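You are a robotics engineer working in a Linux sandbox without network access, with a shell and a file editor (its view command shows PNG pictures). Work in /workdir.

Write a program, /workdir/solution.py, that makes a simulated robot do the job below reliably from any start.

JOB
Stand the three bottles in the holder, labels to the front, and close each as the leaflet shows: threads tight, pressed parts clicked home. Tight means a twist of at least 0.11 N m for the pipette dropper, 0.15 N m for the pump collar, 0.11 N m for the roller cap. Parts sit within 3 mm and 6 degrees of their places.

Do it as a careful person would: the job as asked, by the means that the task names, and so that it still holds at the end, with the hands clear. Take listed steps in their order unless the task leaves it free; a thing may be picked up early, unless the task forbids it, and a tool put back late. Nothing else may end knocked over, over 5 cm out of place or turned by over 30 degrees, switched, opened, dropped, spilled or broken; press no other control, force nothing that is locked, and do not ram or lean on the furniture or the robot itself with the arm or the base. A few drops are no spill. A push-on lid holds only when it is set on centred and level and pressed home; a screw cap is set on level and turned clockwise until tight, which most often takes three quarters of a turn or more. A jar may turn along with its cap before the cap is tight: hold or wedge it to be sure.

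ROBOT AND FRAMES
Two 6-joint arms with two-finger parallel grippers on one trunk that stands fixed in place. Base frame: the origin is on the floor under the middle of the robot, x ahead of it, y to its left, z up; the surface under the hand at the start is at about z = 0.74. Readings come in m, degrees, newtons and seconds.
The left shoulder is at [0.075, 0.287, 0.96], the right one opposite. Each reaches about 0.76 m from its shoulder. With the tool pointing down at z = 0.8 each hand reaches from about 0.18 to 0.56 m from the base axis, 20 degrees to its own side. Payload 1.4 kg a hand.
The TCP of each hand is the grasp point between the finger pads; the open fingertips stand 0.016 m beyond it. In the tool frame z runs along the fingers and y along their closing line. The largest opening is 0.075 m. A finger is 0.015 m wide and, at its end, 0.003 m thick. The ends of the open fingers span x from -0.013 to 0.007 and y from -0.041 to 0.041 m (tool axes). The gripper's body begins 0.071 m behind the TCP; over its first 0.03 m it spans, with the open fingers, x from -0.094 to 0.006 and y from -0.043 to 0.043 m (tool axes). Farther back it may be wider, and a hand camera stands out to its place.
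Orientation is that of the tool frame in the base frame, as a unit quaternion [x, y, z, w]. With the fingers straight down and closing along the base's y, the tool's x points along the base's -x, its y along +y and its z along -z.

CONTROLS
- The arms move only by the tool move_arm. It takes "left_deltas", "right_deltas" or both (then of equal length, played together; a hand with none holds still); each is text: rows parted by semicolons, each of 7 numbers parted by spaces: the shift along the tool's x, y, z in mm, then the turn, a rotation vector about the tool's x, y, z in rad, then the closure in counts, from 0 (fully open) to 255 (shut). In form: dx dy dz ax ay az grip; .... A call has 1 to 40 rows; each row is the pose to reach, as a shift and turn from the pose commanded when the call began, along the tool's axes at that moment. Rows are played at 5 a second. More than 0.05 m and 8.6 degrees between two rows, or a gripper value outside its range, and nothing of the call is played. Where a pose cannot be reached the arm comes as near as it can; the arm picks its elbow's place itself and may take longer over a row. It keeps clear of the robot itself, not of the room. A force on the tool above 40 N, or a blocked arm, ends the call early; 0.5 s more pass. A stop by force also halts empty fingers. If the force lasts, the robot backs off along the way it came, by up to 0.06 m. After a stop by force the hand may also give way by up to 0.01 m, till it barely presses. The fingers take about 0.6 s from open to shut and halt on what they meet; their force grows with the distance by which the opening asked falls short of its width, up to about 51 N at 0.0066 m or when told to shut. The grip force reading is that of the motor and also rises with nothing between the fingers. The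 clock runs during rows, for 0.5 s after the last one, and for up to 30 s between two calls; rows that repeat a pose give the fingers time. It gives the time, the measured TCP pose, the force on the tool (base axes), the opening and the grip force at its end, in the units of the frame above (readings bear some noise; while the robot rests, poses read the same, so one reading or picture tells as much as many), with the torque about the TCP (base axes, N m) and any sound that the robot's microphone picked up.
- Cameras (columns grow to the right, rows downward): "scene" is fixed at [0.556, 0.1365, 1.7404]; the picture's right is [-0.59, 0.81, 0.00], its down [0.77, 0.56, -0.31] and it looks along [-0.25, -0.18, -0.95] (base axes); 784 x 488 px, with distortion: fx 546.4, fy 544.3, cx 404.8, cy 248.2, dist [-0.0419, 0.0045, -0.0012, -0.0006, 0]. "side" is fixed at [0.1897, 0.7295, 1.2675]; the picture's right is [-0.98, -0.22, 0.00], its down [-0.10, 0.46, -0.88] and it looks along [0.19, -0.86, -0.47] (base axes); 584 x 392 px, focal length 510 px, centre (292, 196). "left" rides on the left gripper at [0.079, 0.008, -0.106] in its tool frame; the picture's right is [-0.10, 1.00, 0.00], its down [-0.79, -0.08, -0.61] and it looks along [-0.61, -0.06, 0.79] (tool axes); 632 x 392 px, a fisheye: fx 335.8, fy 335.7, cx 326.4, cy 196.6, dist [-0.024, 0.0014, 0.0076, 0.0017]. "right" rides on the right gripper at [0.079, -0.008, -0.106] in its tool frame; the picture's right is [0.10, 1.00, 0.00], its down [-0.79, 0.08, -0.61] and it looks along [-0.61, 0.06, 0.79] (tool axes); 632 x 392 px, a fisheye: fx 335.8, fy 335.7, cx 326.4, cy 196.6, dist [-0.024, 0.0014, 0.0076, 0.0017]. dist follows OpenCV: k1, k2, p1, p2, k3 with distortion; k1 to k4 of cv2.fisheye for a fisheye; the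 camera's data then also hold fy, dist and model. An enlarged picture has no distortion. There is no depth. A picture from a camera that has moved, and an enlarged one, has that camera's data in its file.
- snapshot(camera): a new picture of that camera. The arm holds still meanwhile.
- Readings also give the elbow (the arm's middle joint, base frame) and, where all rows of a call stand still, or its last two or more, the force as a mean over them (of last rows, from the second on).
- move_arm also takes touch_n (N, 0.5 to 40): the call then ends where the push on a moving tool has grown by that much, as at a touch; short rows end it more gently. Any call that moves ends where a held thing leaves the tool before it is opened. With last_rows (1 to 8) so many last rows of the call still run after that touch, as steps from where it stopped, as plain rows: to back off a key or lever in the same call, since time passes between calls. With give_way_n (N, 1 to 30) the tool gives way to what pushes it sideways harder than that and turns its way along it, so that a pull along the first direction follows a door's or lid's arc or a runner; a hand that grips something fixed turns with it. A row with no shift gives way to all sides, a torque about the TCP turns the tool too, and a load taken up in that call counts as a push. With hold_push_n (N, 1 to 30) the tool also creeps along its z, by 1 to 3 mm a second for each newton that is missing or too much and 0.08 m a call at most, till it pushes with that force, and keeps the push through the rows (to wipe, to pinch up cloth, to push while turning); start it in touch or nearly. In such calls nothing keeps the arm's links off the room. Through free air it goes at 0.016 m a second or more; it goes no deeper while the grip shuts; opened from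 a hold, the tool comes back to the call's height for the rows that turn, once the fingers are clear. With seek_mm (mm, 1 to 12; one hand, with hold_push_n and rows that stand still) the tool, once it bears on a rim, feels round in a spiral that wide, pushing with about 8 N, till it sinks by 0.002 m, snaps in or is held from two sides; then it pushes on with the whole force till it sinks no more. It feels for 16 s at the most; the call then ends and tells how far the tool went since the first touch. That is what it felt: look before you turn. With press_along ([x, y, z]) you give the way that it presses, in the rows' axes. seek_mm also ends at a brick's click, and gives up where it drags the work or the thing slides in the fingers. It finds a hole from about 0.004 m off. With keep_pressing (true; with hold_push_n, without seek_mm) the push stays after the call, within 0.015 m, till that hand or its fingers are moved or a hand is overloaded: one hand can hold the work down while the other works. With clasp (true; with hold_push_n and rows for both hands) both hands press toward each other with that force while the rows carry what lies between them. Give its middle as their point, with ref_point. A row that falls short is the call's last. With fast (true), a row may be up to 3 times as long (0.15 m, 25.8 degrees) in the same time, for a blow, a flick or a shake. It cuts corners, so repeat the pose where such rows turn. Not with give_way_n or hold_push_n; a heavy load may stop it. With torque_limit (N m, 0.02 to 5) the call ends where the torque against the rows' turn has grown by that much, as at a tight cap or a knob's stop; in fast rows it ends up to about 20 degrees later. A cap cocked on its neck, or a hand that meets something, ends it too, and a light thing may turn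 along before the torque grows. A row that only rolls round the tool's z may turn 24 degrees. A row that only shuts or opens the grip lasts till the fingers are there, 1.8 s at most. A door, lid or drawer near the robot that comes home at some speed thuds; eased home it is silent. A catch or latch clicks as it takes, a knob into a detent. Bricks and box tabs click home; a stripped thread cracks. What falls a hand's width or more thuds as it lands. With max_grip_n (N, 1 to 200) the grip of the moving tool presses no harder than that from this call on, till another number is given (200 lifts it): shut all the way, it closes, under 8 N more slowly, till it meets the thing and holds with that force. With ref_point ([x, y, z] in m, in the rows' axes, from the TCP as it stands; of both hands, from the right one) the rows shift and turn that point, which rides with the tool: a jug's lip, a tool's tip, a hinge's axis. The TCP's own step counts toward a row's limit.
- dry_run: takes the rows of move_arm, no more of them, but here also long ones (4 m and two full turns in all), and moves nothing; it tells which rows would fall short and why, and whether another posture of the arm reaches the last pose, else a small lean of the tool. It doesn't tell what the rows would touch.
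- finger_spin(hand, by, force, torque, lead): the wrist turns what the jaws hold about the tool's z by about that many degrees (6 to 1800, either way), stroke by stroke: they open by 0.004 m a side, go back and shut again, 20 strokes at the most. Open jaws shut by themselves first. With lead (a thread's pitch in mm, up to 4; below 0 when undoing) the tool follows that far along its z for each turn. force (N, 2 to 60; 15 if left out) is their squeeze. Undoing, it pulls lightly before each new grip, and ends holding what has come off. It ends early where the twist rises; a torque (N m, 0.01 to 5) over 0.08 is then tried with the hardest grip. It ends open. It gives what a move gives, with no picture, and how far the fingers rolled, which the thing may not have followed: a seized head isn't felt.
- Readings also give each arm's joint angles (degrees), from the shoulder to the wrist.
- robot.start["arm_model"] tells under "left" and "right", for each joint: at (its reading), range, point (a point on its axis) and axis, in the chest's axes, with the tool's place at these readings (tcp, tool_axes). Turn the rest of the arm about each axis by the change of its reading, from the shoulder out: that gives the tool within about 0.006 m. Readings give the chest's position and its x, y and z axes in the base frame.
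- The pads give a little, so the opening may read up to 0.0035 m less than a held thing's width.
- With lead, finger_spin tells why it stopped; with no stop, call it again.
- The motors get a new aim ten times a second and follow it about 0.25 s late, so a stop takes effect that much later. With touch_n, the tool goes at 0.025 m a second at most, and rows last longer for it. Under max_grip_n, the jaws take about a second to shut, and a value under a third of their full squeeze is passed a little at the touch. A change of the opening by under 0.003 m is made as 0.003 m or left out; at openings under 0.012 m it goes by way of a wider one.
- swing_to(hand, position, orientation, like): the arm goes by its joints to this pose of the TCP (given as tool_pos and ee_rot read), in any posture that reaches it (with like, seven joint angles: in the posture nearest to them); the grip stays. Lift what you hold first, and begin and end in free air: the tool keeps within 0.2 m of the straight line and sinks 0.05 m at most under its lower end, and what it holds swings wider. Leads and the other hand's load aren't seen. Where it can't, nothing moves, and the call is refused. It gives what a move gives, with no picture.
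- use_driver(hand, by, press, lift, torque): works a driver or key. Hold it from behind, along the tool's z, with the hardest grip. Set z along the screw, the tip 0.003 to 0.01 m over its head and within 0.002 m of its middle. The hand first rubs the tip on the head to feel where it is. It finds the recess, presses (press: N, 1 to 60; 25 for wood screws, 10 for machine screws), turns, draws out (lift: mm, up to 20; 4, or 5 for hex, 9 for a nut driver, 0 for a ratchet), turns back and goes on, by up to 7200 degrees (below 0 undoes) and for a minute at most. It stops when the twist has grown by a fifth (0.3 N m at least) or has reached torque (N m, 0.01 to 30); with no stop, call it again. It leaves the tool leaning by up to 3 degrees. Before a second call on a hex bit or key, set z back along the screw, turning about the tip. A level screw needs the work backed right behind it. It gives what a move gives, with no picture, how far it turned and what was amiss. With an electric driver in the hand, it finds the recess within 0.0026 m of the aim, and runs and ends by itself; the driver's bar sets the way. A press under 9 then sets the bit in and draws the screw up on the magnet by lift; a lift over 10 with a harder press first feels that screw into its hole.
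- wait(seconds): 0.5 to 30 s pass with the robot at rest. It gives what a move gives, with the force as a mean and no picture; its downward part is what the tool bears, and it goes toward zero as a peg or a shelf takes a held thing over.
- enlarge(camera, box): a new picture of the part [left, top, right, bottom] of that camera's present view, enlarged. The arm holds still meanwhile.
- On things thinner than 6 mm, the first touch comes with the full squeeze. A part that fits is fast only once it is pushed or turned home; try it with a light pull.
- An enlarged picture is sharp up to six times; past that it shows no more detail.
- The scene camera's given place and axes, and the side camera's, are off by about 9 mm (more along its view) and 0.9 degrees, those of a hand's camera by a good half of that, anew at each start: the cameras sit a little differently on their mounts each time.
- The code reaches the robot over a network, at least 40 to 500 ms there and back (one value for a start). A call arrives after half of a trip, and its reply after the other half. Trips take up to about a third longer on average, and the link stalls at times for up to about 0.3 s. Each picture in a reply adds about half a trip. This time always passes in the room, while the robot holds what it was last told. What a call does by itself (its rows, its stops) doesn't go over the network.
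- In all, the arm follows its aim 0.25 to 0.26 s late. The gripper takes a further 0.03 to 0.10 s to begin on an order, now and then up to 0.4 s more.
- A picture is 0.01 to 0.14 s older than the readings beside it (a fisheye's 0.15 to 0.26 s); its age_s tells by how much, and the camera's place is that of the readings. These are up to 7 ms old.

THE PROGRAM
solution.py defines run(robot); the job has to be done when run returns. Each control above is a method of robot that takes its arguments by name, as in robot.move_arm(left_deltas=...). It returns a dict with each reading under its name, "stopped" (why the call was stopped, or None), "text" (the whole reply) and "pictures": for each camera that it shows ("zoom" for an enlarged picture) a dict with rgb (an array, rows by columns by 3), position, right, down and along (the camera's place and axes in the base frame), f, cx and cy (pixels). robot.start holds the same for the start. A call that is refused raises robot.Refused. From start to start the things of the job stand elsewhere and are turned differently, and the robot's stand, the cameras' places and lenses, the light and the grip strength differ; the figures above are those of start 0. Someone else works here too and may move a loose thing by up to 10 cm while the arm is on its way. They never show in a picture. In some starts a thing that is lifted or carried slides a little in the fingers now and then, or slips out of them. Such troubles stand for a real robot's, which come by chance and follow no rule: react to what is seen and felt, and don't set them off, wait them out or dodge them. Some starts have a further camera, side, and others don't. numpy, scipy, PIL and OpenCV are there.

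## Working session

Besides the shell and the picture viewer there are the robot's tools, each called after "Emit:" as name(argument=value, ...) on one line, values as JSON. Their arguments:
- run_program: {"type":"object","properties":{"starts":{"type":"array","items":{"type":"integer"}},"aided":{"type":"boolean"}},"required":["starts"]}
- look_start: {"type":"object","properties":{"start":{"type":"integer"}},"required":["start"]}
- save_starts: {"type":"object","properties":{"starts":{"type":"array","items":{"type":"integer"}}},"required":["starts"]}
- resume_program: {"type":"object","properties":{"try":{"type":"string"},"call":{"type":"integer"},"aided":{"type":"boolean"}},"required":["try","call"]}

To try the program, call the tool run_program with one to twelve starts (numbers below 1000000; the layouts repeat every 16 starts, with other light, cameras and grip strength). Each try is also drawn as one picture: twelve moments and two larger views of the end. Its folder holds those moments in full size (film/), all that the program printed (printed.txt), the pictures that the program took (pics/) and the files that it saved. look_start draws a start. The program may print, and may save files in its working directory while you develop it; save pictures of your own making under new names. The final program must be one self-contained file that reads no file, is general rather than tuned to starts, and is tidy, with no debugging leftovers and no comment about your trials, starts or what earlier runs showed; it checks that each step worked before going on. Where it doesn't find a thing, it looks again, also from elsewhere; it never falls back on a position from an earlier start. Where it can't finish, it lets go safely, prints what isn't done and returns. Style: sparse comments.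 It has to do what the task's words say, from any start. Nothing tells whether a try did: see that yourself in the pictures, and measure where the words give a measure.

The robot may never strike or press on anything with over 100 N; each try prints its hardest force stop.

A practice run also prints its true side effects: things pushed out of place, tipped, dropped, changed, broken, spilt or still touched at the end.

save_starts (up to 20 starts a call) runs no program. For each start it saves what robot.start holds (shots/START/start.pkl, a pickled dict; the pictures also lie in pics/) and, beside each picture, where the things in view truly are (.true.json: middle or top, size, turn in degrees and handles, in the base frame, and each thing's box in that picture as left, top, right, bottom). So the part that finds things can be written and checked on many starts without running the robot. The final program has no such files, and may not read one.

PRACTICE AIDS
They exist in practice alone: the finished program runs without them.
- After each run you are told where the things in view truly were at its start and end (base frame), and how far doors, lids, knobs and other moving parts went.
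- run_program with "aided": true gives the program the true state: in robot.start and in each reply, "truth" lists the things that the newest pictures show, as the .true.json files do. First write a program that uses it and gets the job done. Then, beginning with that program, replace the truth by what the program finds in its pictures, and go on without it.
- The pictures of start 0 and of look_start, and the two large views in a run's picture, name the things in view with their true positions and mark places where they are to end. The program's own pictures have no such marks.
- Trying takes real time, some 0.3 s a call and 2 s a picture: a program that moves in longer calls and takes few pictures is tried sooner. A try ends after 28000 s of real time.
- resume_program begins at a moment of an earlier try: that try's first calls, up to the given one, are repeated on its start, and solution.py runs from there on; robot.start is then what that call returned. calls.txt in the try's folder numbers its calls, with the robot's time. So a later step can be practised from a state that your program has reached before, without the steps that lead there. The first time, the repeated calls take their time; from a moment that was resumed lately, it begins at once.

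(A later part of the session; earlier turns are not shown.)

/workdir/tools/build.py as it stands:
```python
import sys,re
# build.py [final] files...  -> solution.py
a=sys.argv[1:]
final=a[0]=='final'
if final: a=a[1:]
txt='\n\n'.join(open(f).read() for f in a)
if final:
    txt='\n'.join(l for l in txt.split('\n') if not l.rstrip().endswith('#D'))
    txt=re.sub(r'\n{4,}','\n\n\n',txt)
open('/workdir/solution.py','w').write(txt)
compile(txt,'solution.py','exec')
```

```bash
cd /workdir && wc -l src/*.py && cp solution.py exp/solution_dev_last.py && python3 tools/build.py final src/*.py && wc -l solution.py && grep -n "DBG\|truth\|open(\|#D" solution.py | head
```

```text
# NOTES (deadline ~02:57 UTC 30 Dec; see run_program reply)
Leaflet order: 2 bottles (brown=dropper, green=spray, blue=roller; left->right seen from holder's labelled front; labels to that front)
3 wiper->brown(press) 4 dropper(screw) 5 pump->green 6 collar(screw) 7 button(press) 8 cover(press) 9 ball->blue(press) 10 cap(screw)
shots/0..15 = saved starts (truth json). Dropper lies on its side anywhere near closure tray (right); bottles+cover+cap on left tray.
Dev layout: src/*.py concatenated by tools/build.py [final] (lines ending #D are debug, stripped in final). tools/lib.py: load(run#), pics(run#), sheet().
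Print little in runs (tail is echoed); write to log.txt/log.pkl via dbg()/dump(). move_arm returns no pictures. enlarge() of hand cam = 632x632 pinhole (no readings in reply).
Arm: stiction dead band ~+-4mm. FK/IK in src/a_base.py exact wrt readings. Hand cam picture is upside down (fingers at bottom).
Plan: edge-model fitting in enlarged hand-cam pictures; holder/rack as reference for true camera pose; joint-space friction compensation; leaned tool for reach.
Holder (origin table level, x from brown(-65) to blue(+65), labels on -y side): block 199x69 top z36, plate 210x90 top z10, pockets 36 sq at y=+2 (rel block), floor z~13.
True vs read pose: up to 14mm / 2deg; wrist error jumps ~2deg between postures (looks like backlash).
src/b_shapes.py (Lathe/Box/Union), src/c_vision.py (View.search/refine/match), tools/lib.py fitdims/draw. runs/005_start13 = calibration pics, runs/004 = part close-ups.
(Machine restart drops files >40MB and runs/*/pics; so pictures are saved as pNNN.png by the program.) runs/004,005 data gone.
Finger (tool frame): tip z=16, front edge x=+6, tip flat x -6..5, back edge 45deg, inner faces diverge 2.3deg toward base, thick 2.5 tip/6.5 at z-11/21 at z-50.
   185 src/a_base.py
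   183 src/b_shapes.py
   192 src/c_vision.py
   184 src/d_belief.py
   200 src/e_things.py
   180 src/f_arm.py
   262 src/g_plan.py
   151 src/h_cell.py
   388 src/i_find.py
   382 src/j_hands.py
   155 src/k_job.py
  2462 total
2436 solution.py
```

Emit:
run_program(starts=[1000,1001,1002,1003,1004,1005,1006,1007,1008,1013,1014,1015])

```text
start 1000: the program ran to its end; ended at 1079 s after 526 calls; force stops 0; side effects: none; picture: runs/043_start1000/film.png
truly, at the start (base frame, m): capping holder middle [0.392, 0.003, 0.758], turned -97.0 degrees; dropper show bottle middle [0.485, 0.188, 0.781], turned -105.0 degrees; spray show bottle middle [0.438, 0.287, 0.781], turned -105.0 degrees; roller show bottle middle [0.511, 0.268, 0.781], turned -105.0 degrees; spray pump middle [0.481, -0.295, 0.789], turned -91.0 degrees; neck wiper middle [0.415, -0.208, 0.75], turned -91.0 degrees; pipette dropper middle [0.483, -0.184, 0.764], turned 162.0 degrees; pump collar middle [0.414, -0.308, 0.751], turned -91.0 degrees; spray button middle [0.342, -0.257, 0.751], turned -91.0 degrees; spray cover middle [0.373, 0.304, 0.767], turned -105.0 degrees; roller ball middle [0.415, -0.258, 0.755], turned -91.0 degrees; roller cap middle [0.373, 0.217, 0.759], turned -105.0 degrees; show bottle tray middle [0.432, 0.245, 0.745], turned -105.0 degrees; closure tray middle [0.41, -0.258, 0.774], turned -91.0 degrees; face cloth middle [0.596, 0.466, 0.758], its own corners [[0.694, 0.554, 0.756], [0.505, 0.555, 0.747], [0.496, 0.403, 0.747], [0.694, 0.376, 0.751]], 39% lying open; face cloth tray middle [0.595, 0.465, 0.76], turned -90.0 degrees
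truly, at the end (base frame, m): capping holder middle [0.392, 0.003, 0.758], turned -97.0 degrees; dropper show bottle middle [0.403, 0.066, 0.791], turned -99.0 degrees; spray show bottle middle [0.395, 0.003, 0.791], turned -97.0 degrees; roller show bottle middle [0.388, -0.061, 0.791], turned -99.0 degrees; spray pump middle [0.396, 0.002, 0.809], turned -70.0 degrees; neck wiper middle [0.403, 0.066, 0.827], turned -60.0 degrees; pipette dropper middle [0.403, 0.066, 0.815], turned 176.0 degrees; pump collar middle [0.395, 0.003, 0.827], turned -27.0 degrees; spray button middle [0.396, 0.002, 0.85], turned -58.0 degrees; spray cover middle [0.395, 0.003, 0.84], turned -144.0 degrees; roller ball middle [0.388, -0.061, 0.831], turned -50.0 degrees; roller cap middle [0.388, -0.061, 0.832], turned -129.0 degrees

start 1001: the program ran to its end; ended at 2317 s after 1044 calls; force stops 0; side effects: none; picture: runs/043_start1001/film.png
truly, at the start (base frame, m): capping holder middle [0.469, -0.193, 0.758], turned 124.0 degrees; dropper show bottle middle [0.517, 0.06, 0.781], turned -88.0 degrees; spray show bottle middle [0.444, 0.142, 0.781], turned -88.0 degrees; roller show bottle middle [0.519, 0.144, 0.781], turned -88.0 degrees; spray pump middle [0.486, -0.453, 0.789], turned -93.0 degrees; neck wiper middle [0.423, -0.363, 0.75], turned -93.0 degrees; pipette dropper middle [0.358, -0.434, 0.756], turned -3.0 degrees; pump collar middle [0.418, -0.463, 0.751], turned -93.0 degrees; spray button middle [0.348, -0.409, 0.751], turned -93.0 degrees; spray cover middle [0.377, 0.139, 0.767], turned -88.0 degrees; roller ball middle [0.421, -0.413, 0.755], turned -93.0 degrees; roller cap middle [0.402, 0.056, 0.759], turned -88.0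 degrees; show bottle tray middle [0.45, 0.1, 0.745], turned -88.0 degrees; closure tray middle [0.416, -0.413, 0.774], turned -93.0 degrees; show bottle leaflet middle [0.689, -0.291, 0.873], turned -90.0 degrees
truly, at the end (base frame, m): capping holder middle [0.469, -0.193, 0.758], turned 124.0 degrees; dropper show bottle middle [0.502, -0.249, 0.791], turned 123.0 degrees; spray show bottle middle [0.465, -0.195, 0.791], turned 124.0 degrees; roller show bottle middle [0.431, -0.142, 0.791], turned 121.0 degrees; spray pump middle [0.466, -0.195, 0.809], turned -72.0 degrees; neck wiper middle [0.502, -0.249, 0.827], turned -58.0 degrees; pipette dropper middle [0.502, -0.249, 0.815], turned 25.0 degrees; pump collar middle [0.465, -0.195, 0.827], turned -77.0 degrees; spray button middle [0.372, -0.425, 0.751], turned 64.0 degrees; spray cover middle [0.377, 0.139, 0.767], turned -88.0 degrees; roller ball middle [0.431, -0.142, 0.831], turned -50.0 degrees; roller cap middle [0.431, -0.142, 0.832], turned -114.0 degrees
Not done: the button (the button isn't where it should be).
Not done: the cover (it didn't get home).

start 1002: the program ran to its end; ended at 966 s after 490 calls; force stops 0; side effects: none; picture: runs/043_start1002/film.png
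truly, at the start (base frame, m): capping holder middle [0.478, -0.116, 0.758], turned -64.0 degrees; dropper show bottle middle [0.557, 0.09, 0.781], turned -100.0 degrees; spray show bottle middle [0.503, 0.184, 0.781], turned -100.0 degrees; roller show bottle middle [0.577, 0.172, 0.781], turned -100.0 degrees; spray pump middle [0.545, -0.405, 0.789], turned -88.0 degrees; neck wiper middle [0.475, -0.322, 0.75], turned -88.0 degrees; pipette dropper middle [0.414, -0.499, 0.753], turned -96.0 degrees; pump collar middle [0.479, -0.422, 0.751], turned -88.0 degrees; spray button middle [0.404, -0.375, 0.751], turned -88.0 degrees; spray cover middle [0.437, 0.196, 0.767], turned -100.0 degrees; roller ball middle [0.477, -0.372, 0.755], turned -88.0 degrees; roller cap middle [0.444, 0.109, 0.759], turned -100.0 degrees; closure tray middle [0.472, -0.372, 0.774], turned -88.0 degrees; face cloth middle [0.646, 0.366, 0.758], its own corners [[0.744, 0.454, 0.756], [0.555, 0.455, 0.747], [0.546, 0.303, 0.747], [0.744, 0.276, 0.751]], 39% lying open; face cloth tray middle [0.645, 0.365, 0.76], turned -90.0 degrees; show bottle tray middle [0.501, 0.142, 0.745], turned -100.0 degrees
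truly, at the end (base frame, m): capping holder middle [0.478, -0.116, 0.758], turned -64.0 degrees; dropper show bottle middle [0.454, -0.057, 0.791], turned -67.0 degrees; spray show bottle middle [0.482, -0.114, 0.791], turned -64.0 degrees; roller show bottle middle [0.51, -0.172, 0.791], turned -67.0 degrees; spray pump middle [0.482, -0.114, 0.809], turned -34.0 degrees; neck wiper middle [0.454, -0.057, 0.827], turned -45.0 degrees; pipette dropper middle [0.454, -0.057, 0.815], turned -72.0 degrees; pump collar middle [0.482, -0.114, 0.827], turned -58.0 degrees; spray button middle [0.482, -0.114, 0.85], turned -53.0 degrees; spray cover middle [0.482, -0.114, 0.84], turned -127.0 degrees; roller ball middle [0.51, -0.172, 0.831], turned -72.0 degrees; roller cap middle [0.51, -0.172, 0.832], turned -126.0 degrees

start 1003: the program ran to its end; ended at 1326 s after 693 calls; force stops 0; side effects: none; picture: runs/043_start1003/film.png
truly, at the start (base frame, m): capping holder middle [0.586, -0.122, 0.758], turned -85.0 degrees; dropper show bottle middle [0.584, 0.105, 0.781], turned -88.0 degrees; spray show bottle middle [0.511, 0.187, 0.781], turned -88.0 degrees; roller show bottle middle [0.586, 0.189, 0.781], turned -88.0 degrees; spray pump middle [0.603, -0.382, 0.789], turned -81.0 degrees; neck wiper middle [0.523, -0.307, 0.75], turned -81.0 degrees; pipette dropper middle [0.461, -0.321, 0.757], turned 155.0 degrees; pump collar middle [0.539, -0.406, 0.751], turned -81.0 degrees; spray button middle [0.459, -0.368, 0.751], turned -81.0 degrees; spray cover middle [0.444, 0.184, 0.767], turned -88.0 degrees; roller ball middle [0.531, -0.357, 0.755], turned -81.0 degrees; roller cap middle [0.469, 0.101, 0.759], turned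 -88.0 degrees; show bottle tray middle [0.518, 0.145, 0.745], turned -88.0 degrees; closure tray middle [0.526, -0.357, 0.774], turned -81.0 degrees
truly, at the end (base frame, m): capping holder middle [0.586, -0.122, 0.758], turned -85.0 degrees; dropper show bottle middle [0.584, -0.058, 0.791], turned -87.0 degrees; spray show bottle middle [0.589, -0.122, 0.791], turned -85.0 degrees; roller show bottle middle [0.596, -0.186, 0.791], turned -86.0 degrees; spray pump middle [0.589, -0.121, 0.809], turned -84.0 degrees; neck wiper middle [0.584, -0.058, 0.827], turned -67.0 degrees; pipette dropper middle [0.584, -0.058, 0.815], turned 68.0 degrees; pump collar middle [0.589, -0.122, 0.827], turned -83.0 degrees; spray button middle [0.589, -0.121, 0.85], turned -56.0 degrees; spray cover middle [0.589, -0.122, 0.84], turned -113.0 degrees; roller ball middle [0.596, -0.186, 0.831], turned -48.0 degrees; roller cap middle [0.596, -0.186, 0.832], turned -115.0 degrees

start 1004: the program ran to its end; ended at 1322 s after 585 calls; force stops 0; side effects: none; picture: runs/043_start1004/film.png
truly, at the start (base frame, m): capping holder middle [0.499, 0.06, 0.758], turned -11.0 degrees; dropper show bottle middle [0.604, 0.236, 0.781], turned -88.0 degrees; spray show bottle middle [0.53, 0.317, 0.781], turned -88.0 degrees; roller show bottle middle [0.605, 0.32, 0.781], turned -88.0 degrees; spray pump middle [0.582, -0.255, 0.789], turned -100.0 degrees; neck wiper middle [0.531, -0.158, 0.75], turned -100.0 degrees; pipette dropper middle [0.524, -0.269, 0.761], turned 15.0 degrees; pump collar middle [0.513, -0.257, 0.751], turned -100.0 degrees; spray button middle [0.45, -0.195, 0.751], turned -100.0 degrees; spray cover middle [0.463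, 0.314, 0.767], turned -88.0 degrees; roller ball middle [0.522, -0.208, 0.755], turned -100.0 degrees; roller cap middle [0.489, 0.231, 0.759], turned -88.0 degrees; closure tray middle [0.517, -0.207, 0.774], turned -100.0 degrees; show bottle tray middle [0.537, 0.275, 0.745], turned -88.0 degrees
truly, at the end (base frame, m): capping holder middle [0.499, 0.06, 0.758], turned -11.0 degrees; dropper show bottle middle [0.437, 0.076, 0.791], turned -14.0 degrees; spray show bottle middle [0.5, 0.064, 0.791], turned -11.0 degrees; roller show bottle middle [0.562, 0.051, 0.791], turned -13.0 degrees; spray pump middle [0.5, 0.064, 0.809], turned -54.0 degrees; neck wiper middle [0.437, 0.076, 0.827], turned -55.0 degrees; pipette dropper middle [0.437, 0.076, 0.815], turned -169.0 degrees; pump collar middle [0.5, 0.064, 0.827], turned -61.0 degrees; spray button middle [0.5, 0.064, 0.85], turned -72.0 degrees; spray cover middle [0.5, 0.064, 0.84], turned -112.0 degrees; roller ball middle [0.562, 0.051, 0.831], turned -95.0 degrees; roller cap middle [0.562, 0.051, 0.832], turned -102.0 degrees

start 1005: the program ran to its end; ended at 1031 s after 488 calls; force stops 0; side effects: none; picture: runs/043_start1005/film.png
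truly, at the start (base frame, m): capping holder middle [0.417, -0.061, 0.758], turned -34.0 degrees; dropper show bottle middle [0.506, 0.154, 0.781], turned -90.0 degrees; spray show bottle middle [0.437, 0.238, 0.781], turned -90.0 degrees; roller show bottle middle [0.512, 0.238, 0.781], turned -90.0 degrees; spray pump middle [0.494, -0.302, 0.789], turned -86.0 degrees; neck wiper middle [0.421, -0.221, 0.75], turned -86.0 degrees; pipette dropper middle [0.345, -0.335, 0.756], turned -32.0 degrees; pump collar middle [0.428, -0.321, 0.751], turned -86.0 degrees; spray button middle [0.352, -0.276, 0.751], turned -86.0 degrees; spray cover middle [0.37, 0.239, 0.767], turned -90.0 degrees; roller ball middle [0.424, -0.271, 0.755], turned -86.0 degrees; roller cap middle [0.391, 0.154, 0.759], turned -90.0 degrees; show bottle tray middle [0.441, 0.196, 0.745], turned -90.0 degrees; closure tray middle [0.419, -0.272, 0.774], turned -86.0 degrees; show bottle leaflet middle [0.728, 0.009, 0.873], turned -85.0 degrees
truly, at the end (base frame, m): capping holder middle [0.417, -0.061, 0.758], turned -34.0 degrees; dropper show bottle middle [0.366, -0.022, 0.791], turned -36.0 degrees; spray show bottle middle [0.419, -0.058, 0.791], turned -34.0 degrees; roller show bottle middle [0.473, -0.094, 0.791], turned -36.0 degrees; spray pump middle [0.419, -0.057, 0.809], turned -47.0 degrees; neck wiper middle [0.366, -0.022, 0.827], turned -53.0 degrees; pipette dropper middle [0.366, -0.022, 0.815], turned 30.0 degrees; pump collar middle [0.419, -0.058, 0.827], turned -43.0 degrees; spray button middle [0.419, -0.057, 0.85], turned -117.0 degrees; spray cover middle [0.419, -0.058, 0.84], turned -126.0 degrees; roller ball middle [0.473, -0.094, 0.831], turned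 -62.0 degrees; roller cap middle [0.473, -0.094, 0.832], turned -127.0 degrees

start 1006: the program ran to its end; ended at 4465 s after 2250 calls; force stops 0; side effects: none; picture: runs/043_start1006/film.png
truly, at the start (base frame, m): capping holder middle [0.522, -0.071, 0.758], turned 150.0 degrees; dropper show bottle middle [0.582, 0.172, 0.781], turned -78.0 degrees; spray show bottle middle [0.496, 0.239, 0.781], turned -78.0 degrees; roller show bottle middle [0.569, 0.255, 0.781], turned -78.0 degrees; spray pump middle [0.542, -0.306, 0.789], turned -90.0 degrees; neck wiper middle [0.475, -0.22, 0.75], turned -90.0 degrees; pipette dropper middle [0.484, -0.446, 0.753], turned 116.0 degrees; pump collar middle [0.475, -0.32, 0.751], turned -90.0 degrees; spray button middle [0.402, -0.27, 0.751], turned -90.0 degrees; spray cover middle [0.43, 0.224, 0.767], turned -78.0 degrees; roller ball middle [0.475, -0.27, 0.755], turned -90.0 degrees; roller cap middle [0.47, 0.147, 0.759], turned -78.0 degrees; closure tray middle [0.47, -0.27, 0.774], turned -90.0 degrees
truly, at the end (base frame, m): capping holder middle [0.522, -0.071, 0.758], turned 150.0 degrees; dropper show bottle middle [0.576, -0.105, 0.791], turned 150.0 degrees; spray show bottle middle [0.51, 0.177, 0.781], turned -161.0 degrees; roller show bottle middle [0.465, -0.042, 0.791], turned 150.0 degrees; spray pump middle [0.542, -0.306, 0.789], turned -90.0 degrees; neck wiper middle [0.397, -0.312, 0.75], turned -104.0 degrees; pipette dropper middle [0.484, -0.446, 0.753], turned 116.0 degrees; pump collar middle [0.475, -0.32, 0.751], turned -90.0 degrees; spray button middle [0.402, -0.27, 0.751], turned -90.0 degrees; spray cover middle [0.43, 0.225, 0.767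], turned -78.0 degrees; roller ball middle [0.461, -0.044, 0.834], turned 3.0 degrees; roller cap middle [0.47, 0.147, 0.759], turned -78.0 degrees
Not done: the green bottle (the fingers don't get round the green bottle).
Not done: the wiper (the wiper doesn't go in).
Not done: the dropper (it didn't get home).
Not done: the pump (it didn't get home).
Not done: the collar (it didn't get home).
Not done: the button (it didn't get home).
Not done: the cover (it didn't get home).
Not done: the ball (the ball is nowhere to be seen).
Not done: the cap (it didn't get home).

start 1007: the program ran to its end; ended at 1359 s after 689 calls; force stops 0; side effects: none; picture: runs/043_start1007/film.png
truly, at the start (base frame, m): capping holder middle [0.513, 0.033, 0.758], turned -66.0 degrees; dropper show bottle middle [0.577, 0.238, 0.781], turned -96.0 degrees; spray show bottle middle [0.515, 0.328, 0.781], turned -96.0 degrees; roller show bottle middle [0.59, 0.321, 0.781], turned -96.0 degrees; spray pump middle [0.538, -0.257, 0.789], turned -90.0 degrees; neck wiper middle [0.476, -0.166, 0.751], turned -71.0 degrees; pipette dropper middle [0.481, -0.142, 0.761], turned 31.0 degrees; pump collar middle [0.471, -0.271, 0.751], turned -90.0 degrees; spray button middle [0.398, -0.22, 0.751], turned -90.0 degrees; spray cover middle [0.448, 0.335, 0.767], turned -96.0 degrees; roller ball middle [0.471, -0.221, 0.755], turned -90.0 degrees; roller cap middle [0.462, 0.249, 0.759], turned -96.0 degrees; closure tray middle [0.466, -0.221, 0.774], turned -90.0 degrees; show bottle tray middle [0.516, 0.286, 0.745], turned -96.0 degrees
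truly, at the end (base frame, m): capping holder middle [0.513, 0.033, 0.758], turned -66.0 degrees; dropper show bottle middle [0.491, 0.093, 0.791], turned -69.0 degrees; spray show bottle middle [0.516, 0.034, 0.791], turned -66.0 degrees; roller show bottle middle [0.542, -0.024, 0.791], turned -69.0 degrees; spray pump middle [0.516, 0.034, 0.809], turned -62.0 degrees; neck wiper middle [0.491, 0.093, 0.827], turned 55.0 degrees; pipette dropper middle [0.491, 0.093, 0.815], turned 146.0 degrees; pump collar middle [0.516, 0.034, 0.827], turned -70.0 degrees; spray button middle [0.516, 0.034, 0.85], turned -68.0 degrees; spray cover middle [0.516, 0.034, 0.84], turned -128.0 degrees; roller ball middle [0.542, -0.024, 0.831], turned -81.0 degrees; roller cap middle [0.542, -0.024, 0.832], turned -125.0 degrees

start 1008: the program ran to its end; ended at 937 s after 498 calls; force stops 0; side effects: none; picture: runs/043_start1008/film.png
truly, at the start (base frame, m): capping holder middle [0.39, -0.1, 0.758], turned -134.0 degrees; dropper show bottle middle [0.471, 0.17, 0.781], turned -86.0 degrees; spray show bottle middle [0.395, 0.249, 0.781], turned -86.0 degrees; roller show bottle middle [0.47, 0.254, 0.781], turned -86.0 degrees; spray pump middle [0.442, -0.356, 0.789], turned -90.0 degrees; neck wiper middle [0.375, -0.271, 0.75], turned -91.0 degrees; pipette dropper middle [0.362, -0.264, 0.756], turned -162.0 degrees; pump collar middle [0.375, -0.37, 0.751], turned -90.0 degrees; spray button middle [0.302, -0.32, 0.751], turned -90.0 degrees; spray cover middle [0.328, 0.244, 0.767], turned -86.0 degrees; roller ball middle [0.375, -0.32, 0.755], turned -90.0 degrees; roller cap middle [0.356, 0.162, 0.759], turned -86.0 degrees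; show bottle tray middle [0.403, 0.207, 0.745], turned -86.0 degrees; closure tray middle [0.37, -0.32, 0.774], turned -90.0 degrees; show bottle leaflet middle [0.673, -0.16, 0.873], turned -98.0 degrees
truly, at the end (base frame, m): capping holder middle [0.39, -0.1, 0.758], turned -134.0 degrees; dropper show bottle middle [0.437, -0.056, 0.791], turned -136.0 degrees; spray show bottle middle [0.392, -0.103, 0.791], turned -134.0 degrees; roller show bottle middle [0.349, -0.149, 0.791], turned -136.0 degrees; spray pump middle [0.393, -0.102, 0.809], turned -67.0 degrees; neck wiper middle [0.437, -0.056, 0.827], turned -58.0 degrees; pipette dropper middle [0.437, -0.056, 0.815], turned 94.0 degrees; pump collar middle [0.392, -0.103, 0.827], turned -69.0 degrees; spray button middle [0.393, -0.102, 0.85], turned -16.0 degrees; spray cover middle [0.392, -0.103, 0.84], turned -90.0 degrees; roller ball middle [0.349, -0.149, 0.831], turned -57.0 degrees; roller cap middle [0.349, -0.149, 0.832], turned -122.0 degrees

start 1013: the program ran to its end; ended at 1019 s after 530 calls; force stops 0; side effects: none; picture: runs/043_start1013/film.png
truly, at the start (base frame, m): capping holder middle [0.441, -0.154, 0.758], turned 21.0 degrees; dropper show bottle middle [0.527, 0.104, 0.781], turned -76.0 degrees; spray show bottle middle [0.439, 0.169, 0.781], turned -76.0 degrees; roller show bottle middle [0.512, 0.187, 0.781], turned -76.0 degrees; spray pump middle [0.492, -0.384, 0.789], turned -88.0 degrees; neck wiper middle [0.422, -0.3, 0.75], turned -88.0 degrees; pipette dropper middle [0.337, -0.38, 0.756], turned 74.0 degrees; pump collar middle [0.426, -0.4, 0.751], turned -88.0 degrees; spray button middle [0.351, -0.353, 0.751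], turned -88.0 degrees; spray cover middle [0.374, 0.153, 0.767], turned -76.0 degrees; roller ball middle [0.424, -0.35, 0.755], turned -88.0 degrees; roller cap middle [0.415, 0.077, 0.759], turned -76.0 degrees; closure tray middle [0.419, -0.35, 0.774], turned -88.0 degrees; face cloth middle [0.596, 0.366, 0.758], its own corners [[0.694, 0.454, 0.756], [0.505, 0.455, 0.747], [0.496, 0.303, 0.747], [0.694, 0.276, 0.751]], 39% lying open; face cloth tray middle [0.595, 0.365, 0.76], turned -90.0 degrees; show bottle tray middle [0.454, 0.13, 0.745], turned -76.0 degrees
truly, at the end (base frame, m): capping holder middle [0.441, -0.154, 0.758], turned 21.0 degrees; dropper show bottle middle [0.38, -0.173, 0.791], turned 19.0 degrees; spray show bottle middle [0.439, -0.15, 0.791], turned 21.0 degrees; roller show bottle middle [0.499, -0.127, 0.791], turned 19.0 degrees; spray pump middle [0.438, -0.15, 0.809], turned -57.0 degrees; neck wiper middle [0.38, -0.173, 0.827], turned -68.0 degrees; pipette dropper middle [0.38, -0.173, 0.815], turned -44.0 degrees; pump collar middle [0.439, -0.15, 0.827], turned -74.0 degrees; spray button middle [0.438, -0.15, 0.85], turned -66.0 degrees; spray cover middle [0.439, -0.15, 0.84], turned -115.0 degrees; roller ball middle [0.499, -0.127, 0.831], turned -68.0 degrees; roller cap middle [0.499, -0.127, 0.832], turned -95.0 degrees

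start 1014: the program ran to its end; ended at 1001 s after 540 calls; force stops 0; side effects: none; picture: runs/043_start1014/film.png
truly, at the start (base frame, m): capping holder middle [0.426, -0.129, 0.758], turned -63.0 degrees; dropper show bottle middle [0.52, 0.117, 0.781], turned -79.0 degrees; spray show bottle middle [0.435, 0.186, 0.781], turned -79.0 degrees; roller show bottle middle [0.509, 0.201, 0.781], turned -79.0 degrees; spray pump middle [0.492, -0.406, 0.789], turned -90.0 degrees; neck wiper middle [0.425, -0.32, 0.751], turned -91.0 degrees; pipette dropper middle [0.379, -0.333, 0.756], turned -56.0 degrees; pump collar middle [0.425, -0.42, 0.751], turned -90.0 degrees; spray button middle [0.352, -0.37, 0.751], turned -90.0 degrees; spray cover middle [0.369, 0.173, 0.767], turned -79.0 degrees; roller ball middle [0.425, -0.37, 0.755], turned -90.0 degrees; roller cap middle [0.407, 0.095, 0.759], turned -79.0 degrees; closure tray middle [0.42, -0.37, 0.774], turned -90.0 degrees; face cloth middle [0.596, 0.366, 0.758], its own corners [[0.694, 0.454, 0.756], [0.505, 0.455, 0.747], [0.496, 0.303, 0.747], [0.694, 0.276, 0.751]], 39% lying open; face cloth tray middle [0.595, 0.365, 0.76], turned -90.0 degrees; show bottle tray middle [0.448, 0.146, 0.745], turned -79.0 degrees
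truly, at the end (base frame, m): capping holder middle [0.426, -0.129, 0.758], turned -63.0 degrees; dropper show bottle middle [0.401, -0.07, 0.791], turned -65.0 degrees; spray show bottle middle [0.429, -0.127, 0.791], turned -63.0 degrees; roller show bottle middle [0.459, -0.184, 0.791], turned -65.0 degrees; spray pump middle [0.429, -0.126, 0.809], turned -36.0 degrees; neck wiper middle [0.401, -0.07, 0.827], turned -57.0 degrees; pipette dropper middle [0.401, -0.07, 0.815], turned -58.0 degrees; pump collar middle [0.429, -0.127, 0.827], turned -71.0 degrees; spray button middle [0.429, -0.126, 0.85], turned -52.0 degrees; spray cover middle [0.429, -0.127, 0.84], turned -113.0 degrees; roller ball middle [0.459, -0.184, 0.831], turned -65.0 degrees; roller cap middle [0.459, -0.184, 0.832], turned -114.0 degrees

start 1015: the program ran to its end; ended at 893 s after 489 calls; force stops 0; side effects: none; picture: runs/043_start1015/film.png
truly, at the start (base frame, m): capping holder middle [0.461, -0.114, 0.758], turned -36.0 degrees; dropper show bottle middle [0.533, 0.044, 0.781], turned -92.0 degrees; spray show bottle middle [0.466, 0.13, 0.781], turned -92.0 degrees; roller show bottle middle [0.541, 0.127, 0.781], turned -92.0 degrees; spray pump middle [0.485, -0.381, 0.789], turned -91.0 degrees; neck wiper middle [0.42, -0.293, 0.75], turned -91.0 degrees; pipette dropper middle [0.345, -0.366, 0.756], turned 34.0 degrees; pump collar middle [0.418, -0.393, 0.751], turned -91.0 degrees; spray button middle [0.35, -0.34, 0.752], turned -91.0 degrees; spray cover middle [0.399, 0.132, 0.767], turned -92.0 degrees; roller ball middle [0.419, -0.343, 0.755], turned -91.0 degrees; roller cap middle [0.418, 0.047, 0.759], turned -92.0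 degrees; show bottle tray middle [0.47, 0.088, 0.745], turned -92.0 degrees; closure tray middle [0.414, -0.343, 0.774], turned -91.0 degrees; face cloth middle [0.596, 0.366, 0.758], its own corners [[0.694, 0.454, 0.756], [0.505, 0.455, 0.747], [0.496, 0.303, 0.747], [0.694, 0.276, 0.751]], 39% lying open; face cloth tray middle [0.595, 0.365, 0.76], turned -90.0 degrees
truly, at the end (base frame, m): capping holder middle [0.461, -0.114, 0.758], turned -36.0 degrees; dropper show bottle middle [0.411, -0.074, 0.791], turned -37.0 degrees; spray show bottle middle [0.463, -0.112, 0.791], turned -36.0 degrees; roller show bottle middle [0.516, -0.148, 0.791], turned -38.0 degrees; spray pump middle [0.463, -0.111, 0.809], turned -86.0 degrees; neck wiper middle [0.411, -0.074, 0.827], turned -50.0 degrees; pipette dropper middle [0.411, -0.074, 0.815], turned -125.0 degrees; pump collar middle [0.463, -0.112, 0.827], turned -66.0 degrees; spray button middle [0.463, -0.111, 0.85], turned -52.0 degrees; spray cover middle [0.463, -0.112, 0.84], turned -107.0 degrees; roller ball middle [0.516, -0.148, 0.831], turned -60.0 degrees; roller cap middle [0.516, -0.148, 0.832], turned -136.0 degrees
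```

```bash
cd /workdir && cp solution.py exp/final_043.py && cp -r src exp/src_043 && ls runs/043_start1006 runs/043_start1001 && cat runs/043_start1006/printed.txt | head -30 && cat runs/043_start1001/printed.txt | head; ls runs/043_start1006/pics | wc -l; head -5 runs/043_start1006/calls.txt | cut -c1-200
```

```text
runs/043_start1001:
calls.txt
film
film.png
pics
printed.txt
solution.py

runs/043_start1006:
calls.txt
film
film.png
pics
printed.txt
solution.py
Not done: the green bottle (the fingers don't get round the green bottle).
Not done: the wiper (the wiper doesn't go in).
Not done: the dropper (it didn't get home).
Not done: the pump (it didn't get home).
Not done: the collar (it didn't get home).
Not done: the button (it didn't get home).
Not done: the cover (it didn't get home).
Not done: the ball (the ball is nowhere to be seen).
Not done: the cap (it didn't get home).
Not done: the button (the button isn't where it should be).
Not done: the cover (it didn't get home).
1676
1 0.8 s swing_to
2 4.4 s move_arm
3 4.5 s enlarge
4 5.4 s swing_to
5 9.0 s move_arm
```

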